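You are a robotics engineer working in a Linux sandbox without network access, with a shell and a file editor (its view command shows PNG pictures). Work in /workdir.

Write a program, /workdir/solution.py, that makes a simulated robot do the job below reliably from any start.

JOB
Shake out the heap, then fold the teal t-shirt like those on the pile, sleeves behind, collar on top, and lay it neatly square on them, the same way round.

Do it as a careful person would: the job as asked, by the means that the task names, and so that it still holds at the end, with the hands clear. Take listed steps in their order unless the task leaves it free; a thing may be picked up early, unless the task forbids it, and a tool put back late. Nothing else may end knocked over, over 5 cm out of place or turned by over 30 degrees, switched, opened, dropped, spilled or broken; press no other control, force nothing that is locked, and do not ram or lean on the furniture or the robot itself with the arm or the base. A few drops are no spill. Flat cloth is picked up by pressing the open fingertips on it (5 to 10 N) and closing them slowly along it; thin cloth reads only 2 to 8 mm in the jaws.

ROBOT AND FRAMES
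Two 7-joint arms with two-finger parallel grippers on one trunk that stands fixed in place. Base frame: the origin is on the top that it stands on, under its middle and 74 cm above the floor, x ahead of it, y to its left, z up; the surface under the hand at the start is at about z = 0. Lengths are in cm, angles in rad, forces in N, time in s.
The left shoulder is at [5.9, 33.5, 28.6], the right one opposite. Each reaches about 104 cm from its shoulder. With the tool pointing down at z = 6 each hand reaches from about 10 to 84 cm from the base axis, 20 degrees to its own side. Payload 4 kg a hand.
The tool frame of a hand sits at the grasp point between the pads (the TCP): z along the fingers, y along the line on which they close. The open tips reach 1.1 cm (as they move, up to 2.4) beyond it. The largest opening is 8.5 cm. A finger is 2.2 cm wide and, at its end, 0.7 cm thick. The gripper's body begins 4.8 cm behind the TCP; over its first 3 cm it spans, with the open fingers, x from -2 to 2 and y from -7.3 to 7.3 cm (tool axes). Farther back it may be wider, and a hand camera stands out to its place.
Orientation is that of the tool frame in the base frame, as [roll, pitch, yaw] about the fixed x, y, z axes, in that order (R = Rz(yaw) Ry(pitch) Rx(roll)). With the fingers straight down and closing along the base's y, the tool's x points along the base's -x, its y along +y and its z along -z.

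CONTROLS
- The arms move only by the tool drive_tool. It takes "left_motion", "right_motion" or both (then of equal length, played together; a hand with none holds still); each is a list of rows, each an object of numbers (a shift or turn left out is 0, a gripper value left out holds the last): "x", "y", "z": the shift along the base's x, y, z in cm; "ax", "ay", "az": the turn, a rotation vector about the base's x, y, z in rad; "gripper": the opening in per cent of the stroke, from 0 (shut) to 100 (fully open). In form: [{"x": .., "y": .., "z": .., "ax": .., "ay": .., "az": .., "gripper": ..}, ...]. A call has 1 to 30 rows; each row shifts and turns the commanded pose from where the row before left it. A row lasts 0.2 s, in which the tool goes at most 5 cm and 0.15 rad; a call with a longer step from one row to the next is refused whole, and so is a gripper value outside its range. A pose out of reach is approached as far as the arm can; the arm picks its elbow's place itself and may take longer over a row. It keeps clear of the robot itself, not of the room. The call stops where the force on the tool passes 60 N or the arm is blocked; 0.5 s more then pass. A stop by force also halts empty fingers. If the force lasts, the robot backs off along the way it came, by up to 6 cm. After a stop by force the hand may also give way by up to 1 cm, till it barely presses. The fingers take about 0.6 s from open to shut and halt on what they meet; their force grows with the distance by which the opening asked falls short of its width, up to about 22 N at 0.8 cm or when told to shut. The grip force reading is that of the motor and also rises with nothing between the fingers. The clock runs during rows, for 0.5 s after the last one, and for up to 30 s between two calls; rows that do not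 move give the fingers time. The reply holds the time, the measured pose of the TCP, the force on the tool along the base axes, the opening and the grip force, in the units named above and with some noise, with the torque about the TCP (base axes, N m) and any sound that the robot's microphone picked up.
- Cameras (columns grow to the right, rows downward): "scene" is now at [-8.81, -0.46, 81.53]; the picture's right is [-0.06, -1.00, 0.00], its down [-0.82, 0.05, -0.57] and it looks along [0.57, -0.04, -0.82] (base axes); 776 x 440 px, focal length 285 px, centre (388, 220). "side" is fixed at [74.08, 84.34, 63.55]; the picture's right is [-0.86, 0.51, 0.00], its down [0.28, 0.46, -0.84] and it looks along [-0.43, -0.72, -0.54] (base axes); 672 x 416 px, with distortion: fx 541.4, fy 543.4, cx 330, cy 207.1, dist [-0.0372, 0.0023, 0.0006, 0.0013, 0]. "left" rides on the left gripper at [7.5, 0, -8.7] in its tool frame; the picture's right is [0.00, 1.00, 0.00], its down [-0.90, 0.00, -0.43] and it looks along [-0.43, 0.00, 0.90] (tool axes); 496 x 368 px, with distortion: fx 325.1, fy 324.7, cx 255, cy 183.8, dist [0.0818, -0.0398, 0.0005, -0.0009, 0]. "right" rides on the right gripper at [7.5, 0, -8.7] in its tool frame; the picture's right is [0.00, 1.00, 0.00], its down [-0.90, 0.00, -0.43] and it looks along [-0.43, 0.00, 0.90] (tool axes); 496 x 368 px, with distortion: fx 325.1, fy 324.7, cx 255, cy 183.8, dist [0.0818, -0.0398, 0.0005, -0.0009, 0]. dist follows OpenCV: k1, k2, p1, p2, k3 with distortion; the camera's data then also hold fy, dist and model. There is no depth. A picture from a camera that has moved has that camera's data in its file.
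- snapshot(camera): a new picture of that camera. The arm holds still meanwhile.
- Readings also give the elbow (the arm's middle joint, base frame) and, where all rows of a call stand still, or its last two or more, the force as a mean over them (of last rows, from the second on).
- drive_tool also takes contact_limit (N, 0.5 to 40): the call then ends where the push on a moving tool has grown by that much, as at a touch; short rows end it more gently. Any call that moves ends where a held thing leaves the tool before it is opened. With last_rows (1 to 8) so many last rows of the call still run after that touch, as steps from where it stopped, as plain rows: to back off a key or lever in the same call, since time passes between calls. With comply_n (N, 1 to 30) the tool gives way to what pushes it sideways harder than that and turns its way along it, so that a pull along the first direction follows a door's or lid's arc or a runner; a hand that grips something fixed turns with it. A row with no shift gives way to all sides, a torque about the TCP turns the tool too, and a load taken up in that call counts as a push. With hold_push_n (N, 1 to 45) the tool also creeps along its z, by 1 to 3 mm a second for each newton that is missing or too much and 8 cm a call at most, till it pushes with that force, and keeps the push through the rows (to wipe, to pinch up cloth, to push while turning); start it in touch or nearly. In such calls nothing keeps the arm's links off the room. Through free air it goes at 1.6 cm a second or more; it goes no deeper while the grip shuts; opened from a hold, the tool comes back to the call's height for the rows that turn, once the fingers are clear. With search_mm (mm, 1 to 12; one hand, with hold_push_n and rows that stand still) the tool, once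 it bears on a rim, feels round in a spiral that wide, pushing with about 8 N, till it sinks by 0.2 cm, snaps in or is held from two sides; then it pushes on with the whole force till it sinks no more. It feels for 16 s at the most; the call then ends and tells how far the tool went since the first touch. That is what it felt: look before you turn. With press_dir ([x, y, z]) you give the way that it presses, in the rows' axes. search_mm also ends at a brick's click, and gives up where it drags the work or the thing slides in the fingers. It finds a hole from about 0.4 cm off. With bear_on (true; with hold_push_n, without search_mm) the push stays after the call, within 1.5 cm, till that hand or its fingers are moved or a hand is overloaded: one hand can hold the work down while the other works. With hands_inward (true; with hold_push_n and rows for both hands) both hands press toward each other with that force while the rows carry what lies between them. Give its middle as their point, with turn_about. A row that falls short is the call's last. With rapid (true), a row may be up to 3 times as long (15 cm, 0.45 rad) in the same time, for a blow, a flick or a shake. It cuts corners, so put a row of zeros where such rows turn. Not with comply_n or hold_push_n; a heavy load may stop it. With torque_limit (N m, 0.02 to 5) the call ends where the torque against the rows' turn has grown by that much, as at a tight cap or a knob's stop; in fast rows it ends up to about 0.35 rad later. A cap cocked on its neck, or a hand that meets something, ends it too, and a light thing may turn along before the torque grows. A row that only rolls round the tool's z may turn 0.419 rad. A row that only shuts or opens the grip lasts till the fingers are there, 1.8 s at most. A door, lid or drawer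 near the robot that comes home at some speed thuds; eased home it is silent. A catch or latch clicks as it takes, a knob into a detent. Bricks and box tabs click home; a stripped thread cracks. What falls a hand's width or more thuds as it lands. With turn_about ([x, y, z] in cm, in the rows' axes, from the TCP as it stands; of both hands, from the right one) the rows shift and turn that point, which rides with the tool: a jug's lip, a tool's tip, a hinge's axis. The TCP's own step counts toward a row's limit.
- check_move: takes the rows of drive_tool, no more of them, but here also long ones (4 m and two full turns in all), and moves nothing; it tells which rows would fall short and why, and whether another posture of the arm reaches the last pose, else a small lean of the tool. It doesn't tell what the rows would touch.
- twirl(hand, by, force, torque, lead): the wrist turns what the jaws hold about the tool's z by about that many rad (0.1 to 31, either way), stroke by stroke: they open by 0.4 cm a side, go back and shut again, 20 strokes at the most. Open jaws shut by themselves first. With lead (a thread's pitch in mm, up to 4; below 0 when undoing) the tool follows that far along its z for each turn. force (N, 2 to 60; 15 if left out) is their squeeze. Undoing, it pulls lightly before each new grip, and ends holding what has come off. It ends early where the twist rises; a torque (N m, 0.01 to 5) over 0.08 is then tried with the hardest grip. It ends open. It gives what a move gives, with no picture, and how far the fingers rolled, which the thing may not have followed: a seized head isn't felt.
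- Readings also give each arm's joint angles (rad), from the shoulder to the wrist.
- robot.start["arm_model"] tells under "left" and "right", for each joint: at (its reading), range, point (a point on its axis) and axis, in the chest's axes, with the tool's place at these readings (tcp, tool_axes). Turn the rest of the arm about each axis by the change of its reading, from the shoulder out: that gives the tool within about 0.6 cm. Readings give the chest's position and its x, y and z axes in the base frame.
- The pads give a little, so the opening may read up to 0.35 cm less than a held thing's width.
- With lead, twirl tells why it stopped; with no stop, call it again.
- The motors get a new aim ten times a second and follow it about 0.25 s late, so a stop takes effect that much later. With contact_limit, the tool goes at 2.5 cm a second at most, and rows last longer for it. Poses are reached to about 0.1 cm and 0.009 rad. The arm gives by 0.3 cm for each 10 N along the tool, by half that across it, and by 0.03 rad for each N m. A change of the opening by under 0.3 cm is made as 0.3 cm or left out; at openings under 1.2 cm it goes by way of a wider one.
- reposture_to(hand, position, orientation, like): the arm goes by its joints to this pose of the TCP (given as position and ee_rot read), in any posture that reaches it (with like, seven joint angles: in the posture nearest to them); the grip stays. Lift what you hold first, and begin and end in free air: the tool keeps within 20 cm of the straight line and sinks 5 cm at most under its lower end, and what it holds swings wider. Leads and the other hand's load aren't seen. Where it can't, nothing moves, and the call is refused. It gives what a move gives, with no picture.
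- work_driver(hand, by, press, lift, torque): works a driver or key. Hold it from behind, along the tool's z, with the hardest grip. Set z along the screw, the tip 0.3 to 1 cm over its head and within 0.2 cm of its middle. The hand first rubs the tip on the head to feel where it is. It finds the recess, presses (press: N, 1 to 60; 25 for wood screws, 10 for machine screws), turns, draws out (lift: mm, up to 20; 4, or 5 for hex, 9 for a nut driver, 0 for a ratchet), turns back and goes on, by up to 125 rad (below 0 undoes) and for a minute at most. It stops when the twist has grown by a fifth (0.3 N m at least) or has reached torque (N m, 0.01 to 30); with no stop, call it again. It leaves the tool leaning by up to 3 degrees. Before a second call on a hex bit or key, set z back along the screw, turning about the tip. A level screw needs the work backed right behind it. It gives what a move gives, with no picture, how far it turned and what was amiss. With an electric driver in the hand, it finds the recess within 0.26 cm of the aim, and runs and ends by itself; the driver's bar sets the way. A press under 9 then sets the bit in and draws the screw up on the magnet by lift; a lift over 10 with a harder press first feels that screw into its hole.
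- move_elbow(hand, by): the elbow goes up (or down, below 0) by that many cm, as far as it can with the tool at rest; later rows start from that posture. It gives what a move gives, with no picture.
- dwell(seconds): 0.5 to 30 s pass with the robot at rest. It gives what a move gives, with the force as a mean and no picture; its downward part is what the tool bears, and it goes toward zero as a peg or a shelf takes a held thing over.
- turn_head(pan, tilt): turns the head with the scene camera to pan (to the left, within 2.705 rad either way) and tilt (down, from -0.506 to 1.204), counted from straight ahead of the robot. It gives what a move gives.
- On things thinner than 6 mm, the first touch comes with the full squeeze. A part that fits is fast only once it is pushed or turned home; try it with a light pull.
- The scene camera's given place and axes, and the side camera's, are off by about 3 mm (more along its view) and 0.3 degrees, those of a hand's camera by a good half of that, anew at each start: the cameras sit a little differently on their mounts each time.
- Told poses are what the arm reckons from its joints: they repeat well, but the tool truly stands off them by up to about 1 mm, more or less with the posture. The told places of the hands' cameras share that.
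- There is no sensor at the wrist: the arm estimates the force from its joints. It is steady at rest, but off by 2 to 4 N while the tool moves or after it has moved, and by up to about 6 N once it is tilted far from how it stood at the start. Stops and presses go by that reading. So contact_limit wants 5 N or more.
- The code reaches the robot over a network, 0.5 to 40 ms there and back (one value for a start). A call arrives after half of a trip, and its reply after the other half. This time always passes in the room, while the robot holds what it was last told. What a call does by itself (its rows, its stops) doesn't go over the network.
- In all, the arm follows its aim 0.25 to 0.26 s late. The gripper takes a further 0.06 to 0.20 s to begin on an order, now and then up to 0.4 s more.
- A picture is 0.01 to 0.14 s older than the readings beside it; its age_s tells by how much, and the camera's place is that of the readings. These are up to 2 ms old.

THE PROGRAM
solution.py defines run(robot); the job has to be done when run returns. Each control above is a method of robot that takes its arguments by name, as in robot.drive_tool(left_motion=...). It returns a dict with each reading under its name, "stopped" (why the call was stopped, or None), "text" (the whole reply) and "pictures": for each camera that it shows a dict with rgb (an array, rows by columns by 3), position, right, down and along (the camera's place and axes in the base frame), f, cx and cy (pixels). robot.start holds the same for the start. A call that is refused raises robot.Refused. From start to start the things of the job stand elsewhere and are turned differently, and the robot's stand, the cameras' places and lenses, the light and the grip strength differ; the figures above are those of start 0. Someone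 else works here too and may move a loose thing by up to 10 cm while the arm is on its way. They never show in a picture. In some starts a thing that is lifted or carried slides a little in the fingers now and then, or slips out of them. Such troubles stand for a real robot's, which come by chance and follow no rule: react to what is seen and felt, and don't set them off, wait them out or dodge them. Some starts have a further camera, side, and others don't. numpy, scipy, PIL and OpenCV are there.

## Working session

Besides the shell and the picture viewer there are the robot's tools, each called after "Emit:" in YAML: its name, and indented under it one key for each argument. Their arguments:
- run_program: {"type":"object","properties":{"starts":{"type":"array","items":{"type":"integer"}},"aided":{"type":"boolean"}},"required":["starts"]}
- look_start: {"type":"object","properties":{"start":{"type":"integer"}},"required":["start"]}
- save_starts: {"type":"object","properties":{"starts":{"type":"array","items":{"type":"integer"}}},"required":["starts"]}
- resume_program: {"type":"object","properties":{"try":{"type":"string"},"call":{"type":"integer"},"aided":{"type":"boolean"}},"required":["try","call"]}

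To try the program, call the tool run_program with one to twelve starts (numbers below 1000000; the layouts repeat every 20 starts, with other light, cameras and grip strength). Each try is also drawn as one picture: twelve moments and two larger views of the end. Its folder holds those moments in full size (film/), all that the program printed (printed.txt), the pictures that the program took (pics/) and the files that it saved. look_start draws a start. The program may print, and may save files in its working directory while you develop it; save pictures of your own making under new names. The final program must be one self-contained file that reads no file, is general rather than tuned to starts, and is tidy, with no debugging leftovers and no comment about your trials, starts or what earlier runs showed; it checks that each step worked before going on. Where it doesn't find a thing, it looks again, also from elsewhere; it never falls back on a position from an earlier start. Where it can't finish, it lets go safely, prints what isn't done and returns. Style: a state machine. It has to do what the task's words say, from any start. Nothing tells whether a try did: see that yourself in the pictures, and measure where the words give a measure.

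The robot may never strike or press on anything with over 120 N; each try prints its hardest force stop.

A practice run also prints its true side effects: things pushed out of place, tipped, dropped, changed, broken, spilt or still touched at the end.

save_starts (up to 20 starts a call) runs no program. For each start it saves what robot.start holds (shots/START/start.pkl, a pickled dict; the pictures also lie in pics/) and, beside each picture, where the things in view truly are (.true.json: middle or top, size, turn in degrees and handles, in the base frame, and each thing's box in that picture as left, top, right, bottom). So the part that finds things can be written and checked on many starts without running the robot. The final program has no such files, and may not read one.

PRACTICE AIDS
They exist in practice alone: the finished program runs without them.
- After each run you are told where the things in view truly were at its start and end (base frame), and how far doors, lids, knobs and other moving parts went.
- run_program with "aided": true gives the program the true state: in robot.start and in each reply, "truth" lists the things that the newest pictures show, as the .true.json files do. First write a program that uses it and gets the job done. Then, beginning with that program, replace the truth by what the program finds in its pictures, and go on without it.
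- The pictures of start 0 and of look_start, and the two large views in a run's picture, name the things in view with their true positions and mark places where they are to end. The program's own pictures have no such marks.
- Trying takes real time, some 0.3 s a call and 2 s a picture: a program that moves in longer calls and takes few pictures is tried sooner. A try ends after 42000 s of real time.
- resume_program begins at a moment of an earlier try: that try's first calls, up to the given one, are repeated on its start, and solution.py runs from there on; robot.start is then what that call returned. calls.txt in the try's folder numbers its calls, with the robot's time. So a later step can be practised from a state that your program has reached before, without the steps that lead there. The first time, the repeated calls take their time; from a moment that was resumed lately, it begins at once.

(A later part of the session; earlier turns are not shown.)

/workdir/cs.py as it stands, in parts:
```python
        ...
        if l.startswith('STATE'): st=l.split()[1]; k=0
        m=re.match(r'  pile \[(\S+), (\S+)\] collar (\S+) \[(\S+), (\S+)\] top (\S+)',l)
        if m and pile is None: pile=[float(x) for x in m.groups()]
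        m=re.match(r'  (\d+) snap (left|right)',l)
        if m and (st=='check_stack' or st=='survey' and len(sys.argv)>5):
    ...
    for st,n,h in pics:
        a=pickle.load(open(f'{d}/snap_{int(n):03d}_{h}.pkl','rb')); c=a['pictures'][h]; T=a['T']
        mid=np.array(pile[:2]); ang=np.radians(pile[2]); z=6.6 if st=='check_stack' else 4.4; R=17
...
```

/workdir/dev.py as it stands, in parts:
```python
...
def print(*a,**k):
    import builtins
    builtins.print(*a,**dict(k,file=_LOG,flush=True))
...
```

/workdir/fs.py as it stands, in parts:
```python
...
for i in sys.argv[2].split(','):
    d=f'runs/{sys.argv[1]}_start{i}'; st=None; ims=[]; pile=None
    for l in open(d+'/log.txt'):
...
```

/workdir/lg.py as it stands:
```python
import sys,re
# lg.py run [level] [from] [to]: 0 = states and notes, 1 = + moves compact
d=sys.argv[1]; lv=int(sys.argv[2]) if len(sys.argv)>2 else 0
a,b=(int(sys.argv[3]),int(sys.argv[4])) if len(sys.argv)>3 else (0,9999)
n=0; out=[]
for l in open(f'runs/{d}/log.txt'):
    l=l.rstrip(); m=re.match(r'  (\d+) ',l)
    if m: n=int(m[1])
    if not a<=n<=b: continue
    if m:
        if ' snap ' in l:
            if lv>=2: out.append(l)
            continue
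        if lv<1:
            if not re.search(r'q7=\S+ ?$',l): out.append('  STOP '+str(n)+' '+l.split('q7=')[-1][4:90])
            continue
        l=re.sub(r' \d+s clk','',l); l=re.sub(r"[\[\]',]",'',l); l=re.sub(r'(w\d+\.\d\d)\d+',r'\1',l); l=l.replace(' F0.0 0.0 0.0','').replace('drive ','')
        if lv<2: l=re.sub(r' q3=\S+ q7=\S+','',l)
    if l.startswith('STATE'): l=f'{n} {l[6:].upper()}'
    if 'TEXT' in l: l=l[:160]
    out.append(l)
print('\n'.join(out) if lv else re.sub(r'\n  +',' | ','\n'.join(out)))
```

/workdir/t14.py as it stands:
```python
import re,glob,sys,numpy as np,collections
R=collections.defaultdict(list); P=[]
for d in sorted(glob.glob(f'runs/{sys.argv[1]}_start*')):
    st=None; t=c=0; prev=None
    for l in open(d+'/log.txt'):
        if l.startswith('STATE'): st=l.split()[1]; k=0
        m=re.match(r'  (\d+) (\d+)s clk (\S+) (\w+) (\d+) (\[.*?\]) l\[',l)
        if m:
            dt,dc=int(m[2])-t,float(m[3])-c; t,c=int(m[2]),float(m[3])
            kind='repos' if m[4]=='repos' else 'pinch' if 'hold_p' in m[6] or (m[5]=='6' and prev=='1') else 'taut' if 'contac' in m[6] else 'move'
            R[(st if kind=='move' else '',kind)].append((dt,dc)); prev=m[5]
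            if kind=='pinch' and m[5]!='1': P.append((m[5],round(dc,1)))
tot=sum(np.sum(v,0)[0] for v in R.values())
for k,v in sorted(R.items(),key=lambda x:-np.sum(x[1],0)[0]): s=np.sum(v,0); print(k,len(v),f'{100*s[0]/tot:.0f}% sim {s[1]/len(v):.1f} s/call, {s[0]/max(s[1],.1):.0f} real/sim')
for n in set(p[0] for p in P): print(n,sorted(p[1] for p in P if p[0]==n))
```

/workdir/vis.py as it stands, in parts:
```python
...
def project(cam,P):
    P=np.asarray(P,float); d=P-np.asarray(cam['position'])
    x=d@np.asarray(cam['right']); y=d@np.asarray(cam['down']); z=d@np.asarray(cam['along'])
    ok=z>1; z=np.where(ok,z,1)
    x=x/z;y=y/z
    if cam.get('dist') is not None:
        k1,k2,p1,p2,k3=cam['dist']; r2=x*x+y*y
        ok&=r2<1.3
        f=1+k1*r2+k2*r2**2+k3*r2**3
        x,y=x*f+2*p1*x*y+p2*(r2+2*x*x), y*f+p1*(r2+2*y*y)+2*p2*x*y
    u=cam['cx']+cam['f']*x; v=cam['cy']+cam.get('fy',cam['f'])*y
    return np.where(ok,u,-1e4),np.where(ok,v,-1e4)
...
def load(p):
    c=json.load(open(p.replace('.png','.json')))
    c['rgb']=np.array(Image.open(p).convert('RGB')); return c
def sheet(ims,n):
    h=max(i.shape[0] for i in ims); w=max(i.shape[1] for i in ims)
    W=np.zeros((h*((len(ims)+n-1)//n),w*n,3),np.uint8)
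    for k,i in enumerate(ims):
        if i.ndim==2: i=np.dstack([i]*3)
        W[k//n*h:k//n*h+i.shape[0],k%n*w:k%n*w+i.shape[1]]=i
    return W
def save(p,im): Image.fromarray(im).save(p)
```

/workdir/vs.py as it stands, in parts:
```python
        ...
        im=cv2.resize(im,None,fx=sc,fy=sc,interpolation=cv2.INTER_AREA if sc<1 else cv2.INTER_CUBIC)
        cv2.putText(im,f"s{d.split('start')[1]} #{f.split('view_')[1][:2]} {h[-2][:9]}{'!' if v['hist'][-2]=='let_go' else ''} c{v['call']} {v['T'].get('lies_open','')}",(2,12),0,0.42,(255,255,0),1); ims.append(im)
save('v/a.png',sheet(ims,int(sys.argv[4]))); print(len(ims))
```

View /workdir/v/a.png

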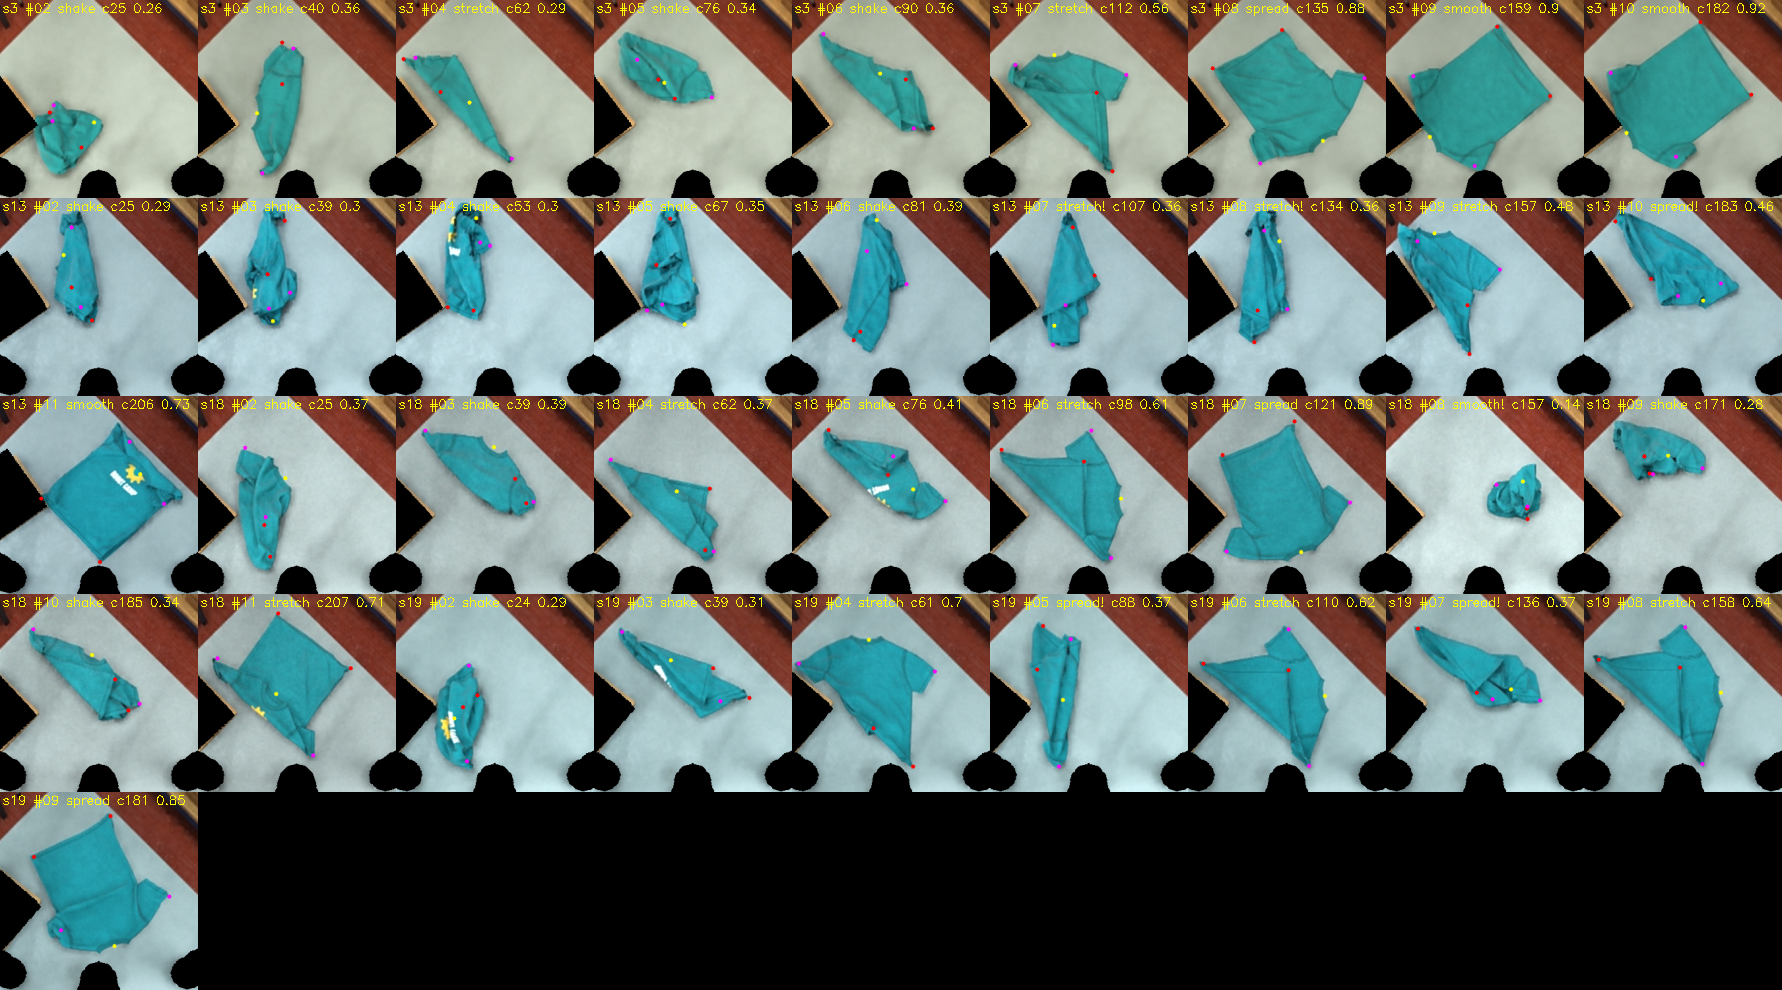

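```bash
cd /workdir && cat > gw.py <<'E'
import sys,glob,re
# gw.py batch : jaw widths call by call through each two-hand hang
for d in sorted(glob.glob(f'runs/{sys.argv[1]}_start*'),key=lambda d:int(d.split('start')[1])):
    st=None; out=[]
    def flush():
        if out and st in sys.argv[2].split(','): print('s'+d.split('start')[1],st[:7],' '.join(out))
    for l in open(d+'/log.txt'):
        if l.startswith('STATE'): flush(); st=l.split()[1]; out=[]
        m=re.match(r'  (\d+) \d+s clk \S+ drive (\d+) (\[.*?\]) l\[(.*?)\] w(\S+) F\[(.*?)\].* r\[(.*?)\] w(\S+) F\[(.*?)\] q3=\S+ q7=\S+ ?(.*)',l)
        if m and min(float(m[5]),float(m[8]))<3:
            import numpy as np
            a,b=(np.array(eval(m[i])) for i in (4,7)); t='P' if 'hold' in m[3] else 'C' if 'contac' in m[3] else ''
            out.append((f'#{m[1]} ' if not out else '')+f"{t}{float(m[5]):.2f}/{float(m[8]):.2f}"+(f"(d{np.linalg.norm(a-b):.0f},F{np.linalg.norm(eval(m[6])):.0f}/{np.linalg.norm(eval(m[9])):.0f})" if t=='C' else '')+('*' if m[10].strip() and t!='C' else ''))
    flush()
E
python gw.py 015 stretch,spread,smooth; grep -h "stopped\|left the" runs/015_start*/log.txt | sed 's/.*q7=\S* //; s/[0-9.-]\+/N/g' | cut -c1-150 | sort | uniq -c
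```

```text
s2 stretch #41 P0.61/0.53 0.61/0.34 C0.61/0.34(d58,F6/6) 0.61/0.34 0.42/0.34 0.34/0.34
s2 spread #64 P0.46/0.30 0.42/0.30 C0.42/0.30(d42,F4/5) 0.42/0.30 0.42/0.30 0.42/0.30
s2 smooth #88 P0.53/0.19 0.19/0.19 C0.19/0.19(d35,F5/6) 0.19/0.19 0.19/0.19 0.19/0.19
s3 stretch #43 P0.79/0.52 0.49/0.52 C0.49/0.52(d52,F4/5) 0.49/0.52 0.49/0.52 0.49/0.52
s3 stretch #93 P0.72/0.56 0.43/0.49 C0.43/0.49(d58,F5/5) 0.43/0.49 0.43/0.49 0.43/0.49
s3 spread #115 P0.72/0.36 0.32/0.36 C0.32/0.36(d42,F5/4) 0.32/0.36 0.32/0.36 0.32/0.36
s3 smooth #138 P0.65/0.88 0.32/0.36 C0.32/0.36(d34,F5/5) 0.32/0.36 0.32/0.36 0.32/0.36
s3 smooth #162 P0.32/0.59 0.32/0.36 C0.32/0.36(d34,F3/3) 0.32/0.36 0.32/0.36 0.32/0.36
s4 stretch #27 P0.52/0.68 0.48/0.64 C0.48/0.64(d50,F4/4) 0.48/0.64 0.48/0.64 0.48/0.68
s4 smooth #50 P0.32/0.36 0.32/0.32 C0.32/0.32(d34,F7/3) 0.32/0.32 0.32/0.32 0.32/0.32 0.32/0.32
s4 smooth #73 P0.36/0.36 0.36/0.36 C0.36/0.36(d34,F3/2) 0.36/0.36 0.36/0.32 0.36/0.32
s8 stretch #42 P0.36/0.81 0.36/0.47 C0.36/0.47(d56,F5/6) 0.36/0.47 0.31/0.47 0.31/0.47
s8 spread #65 P0.75/0.21 0.36/0.21 C0.36/0.21(d34,F4/2) 0.36/0.21 0.36/0.21 0.36/0.21
s8 spread #88 P0.21/0.68 0.21/0.31 C0.21/0.31(d42,F6/5) 0.21/0.31 0.21/0.31 0.21/0.31
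s8 smooth #111 P0.29/0.57 0.29/0.16 C0.23/0.16(d35,F4/5) 0.23/0.16 0.23/0.16 0.23/0.16
s13 stretch #84 P0.67/0.59 0.64/0.36 C0.00/0.36(d58,F3/2)
s13 stretch #110 P0.64/0.84 0.59/0.67 C0.00/0.67(d54,F2/1)
s13 stretch #137 P0.84/0.31 0.45/0.31 C0.45/0.31(d56,F6/4) 0.45/0.31 0.45/0.31 0.45/0.31
s13 spread #160 P0.59/0.48 0.31/0.45 C0.31/0.00(d44,F1/2)
s13 smooth #186 P0.59/0.67 0.53/0.59 C0.53/0.59(d36,F3/3) 0.53/0.59 0.53/0.48 0.53/0.48
s14 stretch #42 P0.40/0.35 0.40/0.35 C0.40/0.35(d57,F2/2) 0.40/0.35 0.40/0.35 0.40/0.35
s14 spread #64 P0.32/0.29 0.32/0.29 C0.32/0.29(d40,F3/4) 0.32/0.29 0.32/0.29 0.32/0.29
s14 spread #87 P0.40/0.24 0.40/0.24 C0.40/0.24(d41,F7/5) 0.40/0.24 0.40/0.24 0.35/0.24
s14 smooth #110 P0.35/0.35 0.32/0.32 C0.32/0.32(d33,F4/4) 0.32/0.32 0.32/0.32 0.32/0.32
s15 stretch #28 P0.51/0.87 0.51/0.57 C0.51/0.57(d51,F6/4) 0.51/0.57 0.48/0.57 0.48/0.57
s15 smooth #50 P0.87/0.24 0.27/0.24 C0.27/0.24(d35,F6/4) 0.27/0.24 0.27/0.24 0.27/0.24
s16 stretch #41 P0.48/0.48 0.48/0.45 C0.48/0.45(d56,F4/1) 0.48/0.45 0.48/0.45 0.48/0.45
s16 spread #63 P0.31/0.36 0.31/0.36 C0.31/0.31(d41,F4/4) 0.31/0.36 0.31/0.31 0.31/0.31
s16 smooth #86 P0.45/0.36 0.31/0.36 C0.31/0.36(d36,F5/3) 0.31/0.36 0.31/0.36 0.31/0.36
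s17 stretch #28 P0.79/0.64 0.35/0.59 C0.35/0.59(d51,F4/5) 0.35/0.59 0.35/0.59 0.35/0.59
s17 smooth #50 P0.29/0.29 0.29/0.29 C0.29/0.29(d35,F5/5) 0.29/0.29 0.29/0.29 0.29/0.29
s17 stretch #173 P0.59/0.24 0.55/0.20 C0.55/0.20(d53,F3/6) 0.55/0.20 0.55/0.24 0.55/0.24
s17 spread #195 P0.24/0.33 0.24/0.35 C0.00/0.33(d25,F1/2)
s18 stretch #42 P0.48/0.77 0.45/0.70 C0.45/0.70(d51,F3/4) 0.45/0.70 0.45/0.67 0.45/0.70
s18 stretch #79 P0.51/0.45 0.45/0.45 C0.26/0.45(d58,F6/4) 0.26/0.45 0.26/0.45 0.26/0.45
s18 spread #101 P0.32/0.35 0.29/0.35 C0.29/0.35(d42,F5/6) 0.29/0.35 0.29/0.35 0.29/0.35
s18 smooth #124 P0.35/0.35 0.35/0.32 C0.32/0.32(d33,F7/6) 0.32/0.32 0.35/0.32 0.32/0.32 0.32/0.32
s18 stretch #188 P0.45/0.48 0.45/0.48 C0.45/0.48(d51,F5/5) 0.45/0.48 0.45/0.48 0.38/0.48
s19 stretch #42 P0.56/0.63 0.56/0.59 C0.56/0.59(d58,F4/3) 0.56/0.59 0.56/0.59 0.56/0.59
s19 spread #64 P0.49/0.53 0.45/0.28 C0.00/0.28(d46,F2/2)
s19 stretch #91 P0.45/0.63 0.28/0.56 C0.28/0.56(d58,F5/3) 0.28/0.56 0.28/0.56 0.28/0.56
s19 spread #113 P0.24/0.38 0.24/0.35 C0.24/0.00(d46,F2/2)
s19 stretch #139 P0.32/0.59 0.32/0.38 C0.32/0.38(d58,F5/4) 0.32/0.38 0.32/0.38 0.32/0.38
s19 spread #161 P0.32/0.56 0.28/0.32 C0.28/0.32(d44,F6/5) 0.28/0.32 0.28/0.28 0.28/0.28
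     19 stopped in row N (left hand): the force on the tool changed by as much as was asked; the commanded pose now lies on the row's line, as far along as th
      4 stopped in row N (left hand): the held thing left the tool; the commanded pose is now the measured one
     10 stopped in row N (right hand): the force on the tool changed by as much as was asked; the commanded pose now lies on the row's line, as far along as t
      2 stopped in row N (right hand): the held thing left the tool; the commanded pose is now the measured one
```

```bash
cd /workdir && python lg.py 015_start4 2 49 63 | grep -v snap | cut -c1-170; python lg.py 015_start18 2 123 137 | grep -v snap | cut -c1-170; python - <<'E'
import pickle
s=pickle.load(open('shots/0/start.pkl','rb'))
for h in('left','right'): print([j['range'] for j in s['arm_model'][h]['joints']] if 'joints' in s['arm_model'][h] else s['arm_model'][h])
E
grep -h "  lay " runs/015_start*/log.txt | sort | uniq -c | sort -k7 | awk '{printf "%s ",$0} NR%3==0{print ""}'
```

```text
  50 95.2 16 hold_p press_ l61.5 1.4 2.6 w0.32 F-3.4 0.6 7.0 q3=-0.5 q7=1.6 r39.4 -18.5 2.7 w0.36 F-1.1 0.7 6.9 q3=1.4 q7=-1.5
  51 97.6 8 rapid l43.4 13.2 51.9 w0.32 F0.8 -0.8 -0.3 q3=-0.5 q7=1.0 r43.5 -13.2 52.3 w0.32 F-1.2 0.0 -1.0 q3=1.7 q7=-1.6
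  54 100.5 11 contac l43.4 17.2 52.0 w0.32 F-3.1 -3.8 -4.8 q3=-0.5 q7=1.1 r43.5 -17.1 52.3 w0.32 F-0.2 3.4 0.3 q3=1.6 q7=-1.6 stopped in row 11 (left hand): the force on 
  55 102.3 3  l43.5 16.0 51.9 w0.32 F0.4 1.0 -1.6 q3=-0.5 q7=1.1 r43.5 -16.0 52.4 w0.32 F-0.7 -0.4 0.4 q3=1.6 q7=-1.6
  first l side 1 -3.7
  first l side -1 -5.3
  lay -3.7 [39.0, -3.0] 220.0
  59 105.3 11  l7.2 -8.8 50.3 w0.32 F-0.2 -1.6 -1.4 q3=-0.4 q7=-0.8 r27.0 -33.4 50.4 w0.32 F-1.6 1.2 0.6 q3=2.8 q7=-0.4
  62 109.7 16  l40.9 19.1 5.9 w0.32 F-1.3 -2.9 1.2 q3=-0.1 q7=0.4 r59.8 -6.5 7.6 w0.32 F-1.9 1.7 0.6 q3=1.6 q7=-2.0
      TEXT ['right hand out of reach, approached as far as the arm can: row 14 (row 14: joint 1 at its end (1 is at the shoulder); short by 2.3 cm and 0.0 rad)'
  63 110.5 3  l42.2 20.1 5.0 w0.32 F-2.0 -1.5 1.2 q3=-0.1 q7=0.4 r59.9 -6.4 7.6 w0.32 F-1.6 1.2 0.6 q3=1.6 q7=-2.0
      TEXT ['right hand out of reach, approached as far as the arm can: row 1 (row 1: joint 1 at its end (1 is at the shoulder); short by 2.6 cm and 0.0 rad)']
smooth: an arm fell short of its goal
63 LET_GO
  124 223.5 16 hold_p press_ l51.6 23.8 2.7 w0.35 F-0.3 -0.5 6.8 q3=1.2 q7=-1.2 r62.8 -1.4 2.8 w0.35 F-1.5 -1.1 7.4 q3=-0.6 q7=1.2
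  125 226.3 8 rapid l43.6 13.1 52.5 w0.35 F-0.2 -0.5 1.2 q3=1.6 q7=-1.6 r43.5 -13.2 51.9 w0.32 F-1.2 0.0 -1.3 q3=-0.7 q7=0.9
  128 228.8 11 contac l43.4 16.2 52.4 w0.32 F0.5 -6.3 3.2 q3=1.7 q7=-1.5 r43.5 -16.3 52.0 w0.32 F-1.2 5.3 -1.3 q3=-0.7 q7=1.0 stopped in row 9 (left hand): the force on t
  129 230.6 3  l43.5 15.1 52.4 w0.32 F0.1 -2.7 3.0 q3=1.7 q7=-1.6 r43.4 -15.2 52.1 w0.32 F-2.1 -1.2 -2.2 q3=-0.7 q7=1.0
  first l side 1 -1.6
  first l side -1 -7.6
  lay -1.6 [41.0, 3.0] 130.0
  133 233.5 11  l33.7 34.3 50.4 w0.35 F-1.7 -0.5 2.4 q3=2.5 q7=-0.3 r11.2 14.7 50.4 w0.32 F-0.8 1.8 -0.9 q3=-0.4 q7=-0.9
  136 237.5 16  l58.0 6.1 12.0 w0.32 F0.6 -1.7 1.5 q3=1.7 q7=-1.9 r37.4 -15.9 9.0 w0.32 F-0.7 0.5 -1.6 q3=-0.1 q7=0.1
      TEXT ['left hand out of reach, approached as far as the arm can: row 13 (row 13: joint 1 at its end (1 is at the shoulder); short by 4.6 cm and 0.0 rad)']
  137 238.2 5  l58.2 6.0 11.9 w0.32 F0.1 -1.4 1.3 q3=1.7 q7=-1.9 r38.6 -17.2 7.9 w0.32 F-0.1 1.0 -1.2 q3=-0.1 q7=0.1
      TEXT ['left hand out of reach, approached as far as the arm can: row 1 (row 1: joint 1 at its end (1 is at the shoulder); short by 2.7 cm and 0.017 rad)']
smooth: an arm fell short of its goal
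137 LET_GO
{'at': [-0.15289, 0.47682, 0.60301, 1.39469, -0.2693, 1.35246, -2.38045], 'range': [[-3.05433, 3.05433], [-2.19911, 2.19911], [-3.05433, 3.05433], [0.03491, 2.53073], [-3.05433, 3.05433], [-2.04204, 2.04204], [-3.05433, 3.05433]], 'point': [[6.0, 33.0, -12.83], [5.92, 33.53, 0.0], [15.36, 35.63, 18.69], [25.3, 36.63, 37.22], [40.43, 50.21, 32.54], [47.92, 57.33, 30.25], [47.93, 57.33, 13.5]], 'axis': [[0.0, 0.0, -1.0], [-0.1523, 0.9883, 0.0], [0.4536, 0.0699, 0.8885], [-0.6235, 0.7372, 0.2603], [0.7064, 0.6738, -0.2165], [-0.6901, 0.7237, 0.0007], [-0.0004, 0.0005, -1.0]], 'slides': [False, False, False, False, False, False, False], 'tcp': [47.92, 57.34, -0.7], 'tool_axes': [[-1.0, -0.0005, 0.0004], [-0.0005, 1.0, 0.0005], [-0.0004, 0.0005, -1.0]]}
{'at': [0.8875, 0.45448, 0.02601, 1.38282, -0.01152, 1.30394, 2.28115], 'range': [[-3.05433, 3.05433], [-2.19911, 2.19911], [-3.05433, 3.05433], [0.03491, 2.53073], [-3.05433, 3.05433], [-2.04204, 2.04204], [-3.05433, 3.05433]], 'point': [[6.0, -33.0, -12.83], [6.42, -33.34, 0.0], [12.74, -26.58, 18.91], [18.09, -19.01, 37.8], [30.71, -3.34, 32.31], [37.36, 4.42, 29.52], [37.35, 4.44, 12.77]], 'axis': [[0.0, 0.0, 1.0], [-0.7755, 0.6314, 0.0], [-0.2772, -0.3404, -0.8985], [-0.7604, 0.6493, -0.0114], [-0.6288, -0.7317, 0.2633], [-0.7585, 0.6517, -0.0003], [-0.0006, -0.0002, 1.0]], 'slides': [False, False, False, False, False, False, False], 'tcp': [37.36, 4.44, -1.43], 'tool_axes': [[-1.0, -0.0006, -0.0006], [-0.0006, 1.0, 0.0002], [0.0006, 0.0002, -1.0]]}
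      1   lay -0.1 [33.0, 13.0] 135.0       1   lay -0.1 [39.0, -1.0] 210.0       1   lay -0.3 [33.0, 13.0] 135.0 
      1   lay -0.7 [33.0, 11.0] 135.0       1   lay -0.9 [37.0, 17.0] 120.0       1   lay -1.1 [39.0, 3.0] 135.0 
      1   lay -1.4 [39.0, 1.0] 135.0       1   lay -1.6 [37.0, 1.0] 130.0       1   lay -1.6 [39.0, 1.0] 135.0 
      1   lay -1.6 [41.0, 3.0] 130.0       1   lay -1.7 [37.0, -1.0] 130.0       1   lay -2.6 [37.0, -3.0] 130.0 
      1   lay -2.6 [37.0, 1.0] 130.0       1   lay -3.0 [35.0, -3.0] 130.0       1   lay -3.7 [39.0, -3.0] 220.0 
      1   lay 0.0 [33.0, 13.0] 135.0       1   lay 0.3 [33.0, 13.0] 135.0       1   lay 0.6 [39.0, 1.0] 210.0 
      1   lay 0.7 [37.0, 1.0] 210.0       1   lay 0.7 [39.0, 1.0] 210.0       1   lay 0.7 [39.0, 3.0] 130.0 
      1   lay 0.8 [39.0, 3.0] 130.0       1   lay 0.9 [37.0, 3.0] 210.0       1   lay 1.0 [37.0, 1.0] 210.0 
      1   lay 1.2 [37.0, 1.0] 210.0       2   lay -2.0 [39.0, 3.0] 125.0       3   lay 0.2 [33.0, 13.0] 135.0 
      8   lay 0.1 [33.0, 13.0] 135.0 
```

```bash
cd /workdir && cat > q3.py <<'E'
import sys,glob,re
for d in sorted(glob.glob(f'runs/{sys.argv[1]}_start*'),key=lambda d:int(d.split('start')[1])):
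    st=None; out=[]; last=None
    def flush():
        if out and st in sys.argv[2].split(','): print('s'+d.split('start')[1],st[:9],' '.join(out))
    for l in open(d+'/log.txt'):
        m=re.match(r'  (\d+) \d+s clk \S+ (\S+) \d+ (\[.*?\]) .*q3=(\S+) .*q3=(\S+) ',l)
        if l.startswith('STATE'): flush(); st=l.split()[1]; out=[last] if last else []
        if m:
            last=f"{m[4]}/{m[5]}"
            if 'hold' in m[3]: out[-1]='P'+out[-1]
            elif 'contac' not in m[3]: out.append(last)
    flush()
E
python q3.py 015 smooth; python q3.py 015 fold_half,stack | head -12; echo; for i in 2 15 17; do grep -c repos runs/015_start$i/log.txt; done; python t14.py 015 2>&1 | tail -n 25
```

```text
s2 smooth -0.0/-0.1 P1.1/-0.6 1.6/-0.6 1.6/-0.6 2.7/-0.5 0.9/-0.1 1.0/-0.1
s3 smooth -0.4/0.2 P0.8/-0.3 0.9/-0.3 0.9/-0.3 0.8/0.1 0.8/0.2 0.8/0.2
s3 smooth 0.0/0.5 P0.0/0.1 0.2/0.0 0.2/0.0 0.4/-0.0 0.2/0.1 0.3/0.2
s4 smooth -0.0/0.5 P-0.5/1.4 -0.5/1.7 -0.5/1.6 -0.4/2.8 -0.1/1.6 -0.1/1.6
s4 smooth 0.2/0.0 P-0.1/-0.5 -0.4/-0.5 -0.3/-0.5 -0.0/-0.1 -0.2/0.1 -0.2/0.2
s8 smooth 0.8/0.2 P1.2/-0.3 1.6/-0.3 1.6/-0.3 2.7/-0.4 0.9/-0.0 0.9/-0.0
s13 smooth -0.1/-0.1 P-0.4/-0.3 -0.5/-0.4 -0.5/-0.4 -0.2/-0.5 -0.3/-0.0 -0.4/-0.1
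s14 smooth 0.3/0.0 P0.2/-0.1 0.4/-0.5 0.4/-0.5 0.4/-0.2 0.4/0.1 0.4/0.2
s15 smooth 0.3/0.3 P-0.2/-0.0 -0.2/-0.2 -0.2/-0.2 0.1/-0.1 -0.1/0.1 -0.1/0.2
s16 smooth 0.2/0.1 P1.2/-0.4 1.6/-0.4 1.6/-0.4 2.6/-0.5 1.0/-0.0 1.0/-0.0
s17 smooth 0.3/0.4 P-0.3/0.0 -0.2/-0.1 -0.2/-0.1 0.1/-0.3 -0.1/0.0 -0.1/0.0
s18 smooth 0.4/-0.3 P1.2/-0.6 1.6/-0.7 1.7/-0.7 2.5/-0.4 1.7/-0.1 1.7/-0.1
s2 fold_half -0.5/-0.3 -0.5/-0.5 P-0.0/-0.5 -0.1/-0.4 -0.0/-0.7
s2 stack -0.0/-0.7 -0.1/-0.0 -0.1/-0.6 P0.4/-0.4 0.5/-0.7 0.7/-0.6 0.6/-0.6 0.8/-0.6
s3 fold_half -0.3/-0.1 -0.4/-0.8 P0.3/-0.6 0.2/-0.5 0.4/-0.7
s3 stack 0.4/-0.7 0.5/-0.4 0.5/-1.0 P0.3/-0.4 0.4/-0.6 0.5/-0.5 0.5/-0.7 0.6/-0.7
s4 fold_half -0.2/0.1 -0.2/-0.9 P0.1/-0.7 0.1/-0.6 0.1/-0.8
s4 stack 0.1/-0.8 0.4/-0.4 0.4/-0.9 P0.4/-2.1 0.6/-1.5 0.7/-2.1 0.7/-2.2 0.8/-2.2
s8 fold_half -0.5/-0.2 -0.5/-0.6 P0.0/-0.5 -0.1/-0.5 0.0/-0.7
s8 stack 0.0/-0.7 0.2/-0.1 0.2/-0.7 P0.5/-0.5 0.7/-0.7 0.9/-0.6 0.8/-0.8 1.0/-0.8
s14 fold_half -0.2/-0.2 -0.2/-1.0 P0.2/-0.7 0.1/-0.6 0.2/-0.9
s14 stack 0.2/-0.9 0.1/-0.5 0.1/-0.7 P0.4/-2.1 0.5/-1.4 0.6/-1.9 0.6/-2.2 0.7/-2.1
s15 fold_half -0.0/0.1 -0.1/-0.6 P0.2/-0.5 0.1/-0.5 0.3/-0.7
s15 stack 0.3/-0.7 0.5/-0.2 0.5/-1.0 P0.4/-0.6 0.6/-1.1 0.7/-0.8 0.6/-0.9 0.7/-0.9

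4
2
1
('', 'pinch') 119 36% sim 7.6 s/call, 43 real/sim
('shake', 'move') 161 20% sim 3.8 s/call, 36 real/sim
('stretch', 'move') 106 10% sim 3.2 s/call, 32 real/sim
('spread', 'move') 62 5% sim 3.5 s/call, 26 real/sim
('smooth', 'move') 72 5% sim 3.2 s/call, 24 real/sim
('stack', 'move') 56 5% sim 3.2 s/call, 30 real/sim
('', 'taut') 44 4% sim 2.7 s/call, 39 real/sim
('let_go', 'move') 62 4% sim 2.4 s/call, 31 real/sim
('take_back', 'move') 25 3% sim 3.9 s/call, 29 real/sim
('fold_half', 'move') 32 2% sim 3.4 s/call, 20 real/sim
('fold_first_side', 'move') 32 2% sim 3.1 s/call, 19 real/sim
('fold_second_side', 'move') 32 2% sim 2.9 s/call, 18 real/sim
('inspect', 'move') 100 1% sim 3.4 s/call, 4 real/sim
('', 'repos') 28 0% sim 4.1 s/call, 3 real/sim
('survey', 'move') 48 0% sim 2.4 s/call, 3 real/sim
('check_stack', 'move') 22 0% sim 2.6 s/call, 4 real/sim
12 [3.9, 4.1, 4.4, 4.5, 4.6, 4.8, 5.0, 8.2, 8.2, 8.2, 8.4, 8.4, 8.5, 8.5, 8.6, 8.7, 8.7, 8.8, 8.8, 8.8, 8.8, 8.8, 8.8, 8.8, 9.1, 9.2, 9.4, 9.4]
16 [4.5, 5.2, 5.4, 5.6, 5.9, 8.8, 9.0, 9.0, 9.2, 9.2, 9.4, 9.7, 10.0]
17 [4.6, 5.1, 5.5, 5.8, 9.0, 9.2, 9.2, 9.6, 9.8, 10.0, 13.1, 13.8, 15.4]
21 [6.7, 10.1]
14 [3.8, 4.0, 4.0, 4.0, 4.0, 4.2, 4.2, 4.2, 4.2, 4.2, 4.4, 4.4, 4.4, 4.5, 4.6, 4.6, 4.7, 4.7, 4.7, 4.8, 4.8, 4.9, 5.0, 5.0, 5.1, 5.3, 6.6, 8.8, 9.0, 9.0, 9.1, 9.9, 10.0, 10.0]
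18 [4.4, 5.1, 6.5, 9.2, 9.4, 9.7, 10.0, 10.3, 10.6, 10.6, 10.6, 11.2]
13 [4.3, 4.4, 8.3, 8.8, 8.8, 8.8, 8.8, 8.8, 9.0, 9.1, 9.1, 9.3, 9.4, 9.6, 13.4, 13.4, 13.6]
```

```bash
cd /workdir && python lg.py 015_start6 1 0 100 | grep -v TEXT | cut -c1-110 | awk 'NR<48' ; python - <<'E'
import glob,pickle
from vis import *
ims=[]
for f in sorted(glob.glob('runs/015_start6/view_*.pkl')):
    v=pickle.load(open(f,'rb')); im=v['colour'].copy(); im[~v['seen']]//=3
    im=np.ascontiguousarray(im[0:380,80:560][::-1,::-1]); im=cv2.resize(im,None,fx=.75,fy=.75,interpolation=cv2.INTER_AREA); cv2.putText(im,f"c{v['call']}",(2,12),0,0.45,(255,255,0),1); ims.append(im)
save('v/a.png',sheet(ims,5))
E
```

```text
VARIANT {}
0 SURVEY
  1 1.7 turn_ 0 pan tilt l54.3 -0.2 33.2 w8.53 F0.0 -0.1 0.0 r48.5 -53.3 25.6 w8.53
  2 5.9 12 rapid l42.0 44.1 30.4 w8.53 F0.1 -0.1 -0.7 r42.0 -44.0 30.5 w8.53 F-1.1 -0.4 1.4
  3 8.9 repos 0 hand positi like orient l42.0 44.0 30.4 w8.53 F0.0 -0.1 -0.7 r42.0 -44.0 30.4 w8.53 F-0.4 -0.3
  5 11.9 7 rapid l47.4 -7.5 38.9 w8.53 F-0.7 -1.3 -0.8 r41.9 -44.0 30.4 w8.53 F0.1 0.5 0.5
  7 13.7 2 rapid l57.5 3.3 39.0 w8.53 F-0.3 -0.3 -1.4 r41.9 -44.0 30.4 w8.53 F-0.9 -1.0 -0.5
  pile [51.5, -11.3] collar -114.0 [22.7, 20.3] top 4.5 emblem [-2.6, 0.9]
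8 INSPECT
  9 21.8 6 rapid l42.1 44.1 30.4 w8.53 F-0.1 0.3 -0.4 r41.9 -44.0 30.4 w8.53 F-1.0 -1.2 2.2
  emblem off None
  emblem off None
  shirt area 292 long 24.2
12 SHAKE
  13 25.1 12 rapid l16.4 -6.2 3.9 w4.73 F0.1 0.6 -0.1 r41.9 -44.0 30.4 w4.73 F-3.0 -1.8 1.2
  15 34.1 14 hold_p press_ l16.4 -6.3 3.0 w0.29 F-1.4 0.3 7.0 r41.9 -44.0 30.4 w4.73 F-3.0 -1.8 1.2
  16 42.1 20 rapid l10.1 26.8 45.5 w0.29 F0.1 0.1 -1.1 r41.9 -44.0 30.4 w4.73 F-3.6 -1.5 1.2
  17 46.9 12 rapid l-5.0 66.4 61.2 w0.23 F-0.4 -0.1 -2.2 r41.9 -44.0 30.4 w4.73 F-2.1 0.4 0.5
  22 50.5 13 rapid l34.9 27.0 3.5 w0.23 F-0.2 -0.1 0.0 r41.9 -44.0 30.4 w4.73 F-2.0 -0.6 0.4
  25 53.3 7  l35.7 26.3 18.5 w8.48 F-0.1 0.7 -0.8 r41.9 -44.0 30.4 w4.73 F-2.0 -0.5 0.3
26 INSPECT
  27 54.7 4 rapid l42.0 44.0 30.5 w8.48 F-0.6 0.5 -0.7 r41.9 -44.0 30.4 w8.53 F-2.4 -0.4 0.4
  emblem off None
  emblem off None
  shirt area 370 long 27.5
30 SHAKE
  31 57.9 10 rapid l26.4 48.6 3.9 w4.68 F0.3 0.3 -0.3 r41.9 -44.0 30.4 w4.73 F-2.5 -0.1 0.5
  33 66.7 14 hold_p press_ l26.4 48.6 2.8 w0.23 F-0.3 -0.6 6.0 r41.9 -44.0 30.4 w4.73 F-2.5 -0.1 0.5
  34 72.5 15 rapid l-5.0 66.3 61.2 w0.23 F-0.1 0.1 -1.5 r41.9 -44.0 30.4 w4.73 F0.0 1.1 -0.5
  37 76.8 13 rapid l35.1 27.0 3.4 w0.23 F-0.7 -0.1 -1.9 r41.9 -44.0 30.4 w4.73 F-0.9 0.5 -1.0
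  40 80.2 7  l35.7 26.3 18.4 w8.53 F0.6 0.3 -2.3 r41.9 -44.0 30.4 w4.73 F-0.9 0.6 -1.0
41 INSPECT
  42 81.8 4 rapid l42.0 44.0 30.4 w8.53 F-0.2 -0.7 -1.1 r41.9 -44.0 30.4 w8.53 F-1.3 0.1 -0.8
  emblem off None
  emblem off None
  shirt area 365 long 25.6
45 SHAKE
  46 86.4 20 rapid l42.0 44.0 30.4 w4.73 F-0.2 -0.6 -0.7 r19.5 31.1 18.6 w4.73 F1.4 0.0 3.8
  47 87.7 4 rapid l42.0 43.9 30.4 w4.73 F-0.3 -0.1 -0.9 r19.3 32.6 3.8 w4.73 F0.1 -0.1 2.3
  49 93.0 14 hold_p press_ l42.0 43.9 30.4 w4.73 F-0.3 -0.1 -0.9 r19.3 32.6 2.8 w0.44 F-0.8 0.2 7.6
  50 94.0 19 rapid l42.0 43.9 30.4 w4.73 F-0.3 -0.1 -0.9 r19.2 32.5 14.7 w0.44 F0.0 -0.4 0.5
  51 99.8 17 rapid l42.0 43.9 30.4 w4.73 F-0.4 0.3 -0.7 r17.8 13.0 61.2 w0.36 F-1.1 0.0 2.4
  56 103.3 13 rapid l42.0 44.0 30.4 w4.73 F-0.5 0.0 -0.6 r32.8 -41.0 3.4 w0.36 F-2.5 1.3 2.1
  59 106.7 7  l42.0 44.0 30.4 w4.73 F-0.5 0.0 -0.5 r33.3 -41.9 18.2 w8.48 F-2.1 -0.6 2.0
60 INSPECT
  61 108.9 3 rapid l42.0 44.0 30.4 w8.53 F-0.5 0.0 -0.6 r42.0 -44.0 30.4 w8.48 F-1.0 0.4 0.8
  emblem off None
```

View /workdir/v/a.png

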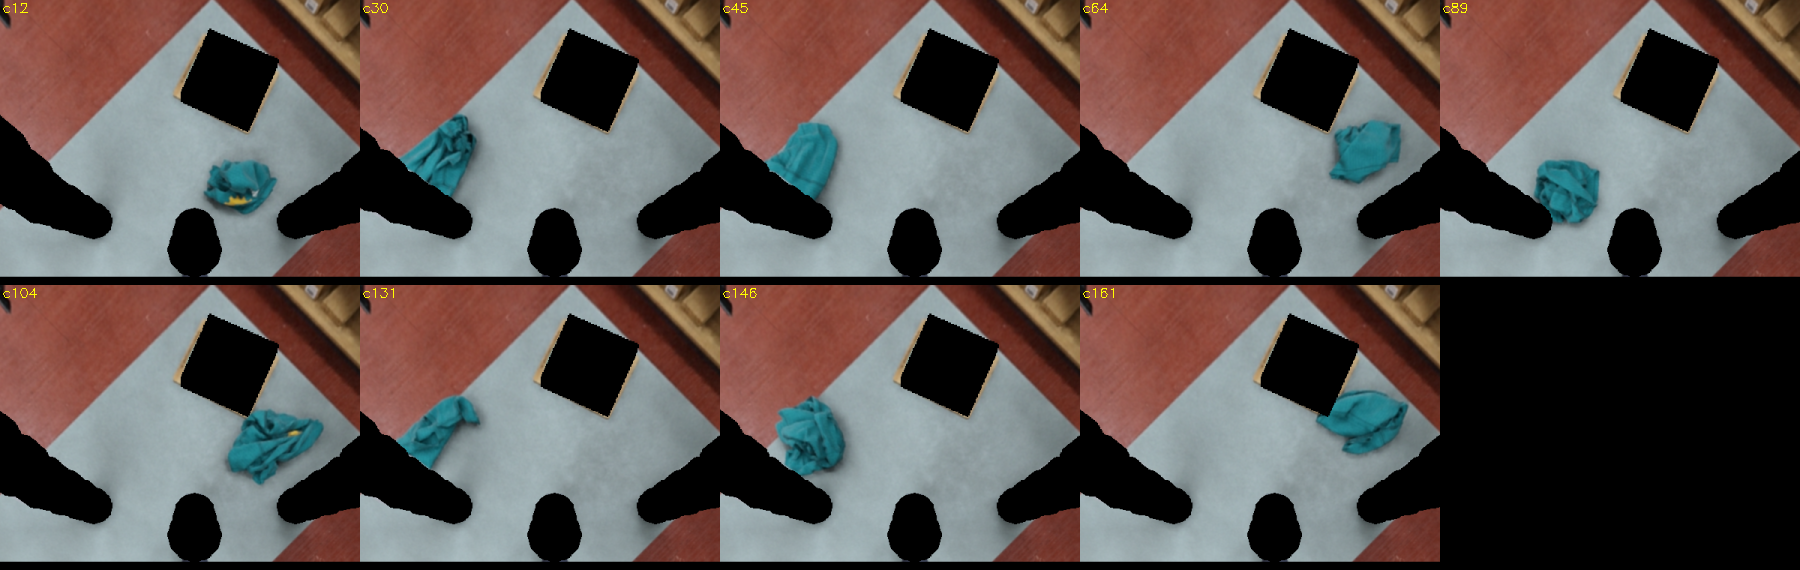

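```bash
cd /workdir && cat t15.py; cat t6.py | head -30; python t15.py 6 2>&1 | tail; python - <<'E'
import json
for i in range(20):
    T=json.load(open(f'/workdir/shots/{i}/pics/000_scene.true.json'))['things']; print(i,[(t['name'][:8],t['centre'][:2],t.get('yaw')) for t in T if t['name'][:6]!='folded'][1:],end='; ')
E
```

```text
from t6 import *
for i in ([int(a) for a in sys.argv[1].split(',')] if len(sys.argv)>1 else range(20)):
    t=time.time(); P,pile=planner(i); t=time.time()-t; out=[]
    for first in HANDS:
      for side in (1,-1):
        best=None
        for hl in (90,-90):
          for hr in (90,-90):
            now={'left':reaching('left',poses((44,17),50,np.radians(hl))),'right':reaching('right',poses((44,-17),50,np.radians(hr)))}
            r=P.flat_lay(BY_HEM,now,first,side)
            if best is None or r[0]>best[0]: best=r
        if first=='left': out.append(best)
    m,paths,b=max(out,key=lambda r:r[0]); f=Frame(P.flats[0].middle[b],P.flats[0].neck[b]); sm,sp=P.stacking(f,(22,22),19.5)
    poly=dotted(np.clip(PATTERN,[-22,0],[22,99])*[1,1.03]-[0,.5])
    print(i,f'{t:.1f}s',pile.middle,round(np.degrees(wrap(pile.collar))),'H',np.round([o[0] for o in out],1),f.middle,round(np.degrees(f.neck)),'ease',ease(paths).round(1),'room',sample(P.room,f.to_table(poly)).min().round(1),'edge',sample(P.on_table,f.to_table(poly)).min().round(1),np.round(list(P.folding_margins(f)),1),'stack',sm.round(1),parts(sp).keys() if sm<0 else '')
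from t3 import *
def parts(paths):
    bodies=[];out={}
    for hand, path in paths.items():
        axes = tool_axes(path); wrist = path[..., :3] - WRIST_TO_TIP * axes[..., 2]; elbow = elbow_for(hand, wrist)
        span = length(wrist - SHOULDER[hand]); fore = np.einsum("...i,...ij->...j", unit(wrist - elbow), axes)
        bend, roll = np.arccos(np.clip(fore[..., 2], -1, 1)), heading_of(fore); body = arm_spheres(hand, path, elbow); bodies.append(body)
        o = np.minimum(length(wrist[..., :2] - SHOULDER[hand][:2]), length(path[..., :2] - SHOULDER[hand][:2]))
        for k,v in dict(near=span-24.6,far=2*(72.5-span),bend=25*(2-bend),out=o-17,roll=15*(2.95-np.abs(np.unwrap(roll))),mast=gap_between(body[..., 4:, :], MAST),own=gap_between(body[..., 15:, :], body[..., :4, :])-1).items(): out[hand[0]+k]=v
    if len(bodies)==2: out['arms']=gap_between(*bodies)-2
    return {k:np.round(v,1).tolist() for k,v in out.items() if v.min()<1}
if __name__=='__main__':
  for i in (3,0,2,13,5):
    P,pile=planner(i); print(i,pile.middle,round(np.degrees(pile.collar)))
    for l in (0.6,0.8,1.0):
        m,paths=both_hands(stacking_tracks(pile,l),P.first); print('  ',l,round(m,1),parts(paths))
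  print({h:p.round(1).tolist() for h,p in paths.items()})
6 4.2s [ 51.5 -11. ] -116 H [-8.1 -6.1] [33. 11.] 55 ease -2.8 room -2.7 edge -2.7 [ 0.9 -4.   0.4  0.2 11.5] stack -0.7 dict_keys(['lnear', 'arms'])
0 [('shirt bo', [28.9, 42.2], -139.0)]; 1 [('shirt bo', [29.2, 41.0], -138.0)]; 2 [('shirt bo', [28.5, 41.1], -123.0)]; 3 [('shirt bo', [28.5, 39.9], -142.0)]; 4 [('shirt bo', [30.7, 39.3], -124.0)]; 5 [('shirt bo', [27.2, 41.2], -132.0)]; 6 [('shirt bo', [51.3, -10.5], 153.0)]; 7 [('shirt bo', [29.7, 38.3], -138.0)]; 8 [('shirt bo', [27.2, 41.3], -126.0)]; 9 [('shirt bo', [27.4, 43.5], -136.0)]; 10 [('shirt bo', [29.9, 40.3], -131.0)]; 11 [('shirt bo', [28.8, 40.4], -144.0)]; 12 [('shirt bo', [28.7, 39.7], -132.0)]; 13 [('shirt bo', [34.9, 36.4], -145.0)]; 14 [('shirt bo', [31.0, 40.4], -138.0)]; 15 [('shirt bo', [29.4, 41.3], -143.0)]; 16 [('shirt bo', [32.8, 36.2], -127.0)]; 17 [('shirt bo', [26.6, 42.9], -136.0)]; 18 [('shirt bo', [28.6, 40.5], -134.0)]; 19 [('shirt bo', [29.3, 38.6], -128.0)]; 
```

```bash
cd /workdir && ls runs/015_start15/film | tail -n 4; cat > sv.py <<'E'
import sys,glob,pickle,re,json
from vis import *
from PIL import Image
# sv.py batch starts : oblique views of the pile after stacking (second check picture, scene, side)
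ims=[]
for i in sys.argv[2].split(','):
    d=f'runs/{sys.argv[1]}_start{i}'; st=None; pile=None; got=[]
    for l in open(d+'/log.txt'):
        if l.startswith('STATE'):
            if st=='check_stack': break
            st=l.split()[1]
        m=re.match(r'  pile \[(\S+), (\S+)\]',l)
        if m and pile is None: pile=[float(x) for x in m.groups()]
        m=re.match(r'  (\d+) snap (left|right)',l)
        if m and st in('stack','check_stack'): got.append((st,m[1],m[2]))
    for st,n,h in [g for g in got if g[0]=='check_stack'][1:2]:
        c=pickle.load(open(f'{d}/snap_{int(n):03d}_{h}.pkl','rb'))['pictures'][h]
        u,v=project(c,np.array([pile+[6.]])); r=125; im=cv2.getRectSubPix(c['rgb'],(2*r,2*r),(float(u[0]),float(v[0]))).astype(np.float32)
        g=np.median(im[80:170,80:170,1]); im=np.clip((im/g)**1.8*140,0,255).astype(np.uint8)
        im=cv2.resize(im,(400,400),interpolation=cv2.INTER_CUBIC); cv2.putText(im,f's{i}',(2,12),0,0.45,(255,255,0),1); ims.append(im)
save('v/a.png',sheet(ims,4))
E
python - <<'E'
from PIL import Image
import glob
ims=[Image.open(f'/workdir/runs/015_start{i}/film.png') for i in (8,14,15)]
print(ims[0].size)
print(sorted(glob.glob('/workdir/runs/015_start15/pics/*'))[-12:])
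E
```

```text
08_152s.png
09_174s.png
10_196s.png
11_211s.png
(1280, 1000)
['/workdir/runs/015_start15/pics/134_scene.json', '/workdir/runs/015_start15/pics/134_scene.png', '/workdir/runs/015_start15/pics/136_left.json', '/workdir/runs/015_start15/pics/136_left.png', '/workdir/runs/015_start15/pics/137_right.json', '/workdir/runs/015_start15/pics/137_right.png', '/workdir/runs/015_start15/pics/139_right.json', '/workdir/runs/015_start15/pics/139_right.png', '/workdir/runs/015_start15/pics/141_right.json', '/workdir/runs/015_start15/pics/141_right.png', '/workdir/runs/015_start15/pics/145_scene.json', '/workdir/runs/015_start15/pics/145_scene.png']
```

```bash
cd /workdir && python sv.py 015 2,3,4,8,14,15,16,17 2>&1 | tail -n 2; cp v/a.png v/b.png; cat > fl.py <<'E'
import sys,glob,json,re
from vis import *
# fl.py batch start camera x y z R first last : crops of the program's pictures round a place
d=f'runs/{sys.argv[1]}_start{sys.argv[2]}'; P=np.array([[float(x) for x in sys.argv[4:7]]]); R=float(sys.argv[7]); ims=[]
for f in sorted(glob.glob(f'{d}/pics/*_{sys.argv[3]}.png'))[int(sys.argv[8]):int(sys.argv[9]) or None]:
    c=json.load(open(f[:-4]+'.json')); c={k:np.array(v) if isinstance(v,list) else v for k,v in c.items()}; im=cv2.imread(f)[...,::-1]
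    u,v=project(c,P); r=int(R*c['f']/np.linalg.norm(P[0]-c['position']))
    im=cv2.resize(cv2.getRectSubPix(np.ascontiguousarray(im),(2*r,2*r),(float(u[0]),float(v[0]))),(330,330),interpolation=cv2.INTER_CUBIC); cv2.putText(im,f.split('/')[-1][:3],(2,12),0,0.45,(255,255,0),1); ims.append(im)
save('v/a.png',sheet(ims,5))
E
for i in 8 14 15 2 16 17 4; do echo $i $(ls runs/015_start$i/pics/*side.png 2>/dev/null | wc -l); done
```

```text
8 27
14 27
15 17
2 28
16 26
17 33
4 23
```

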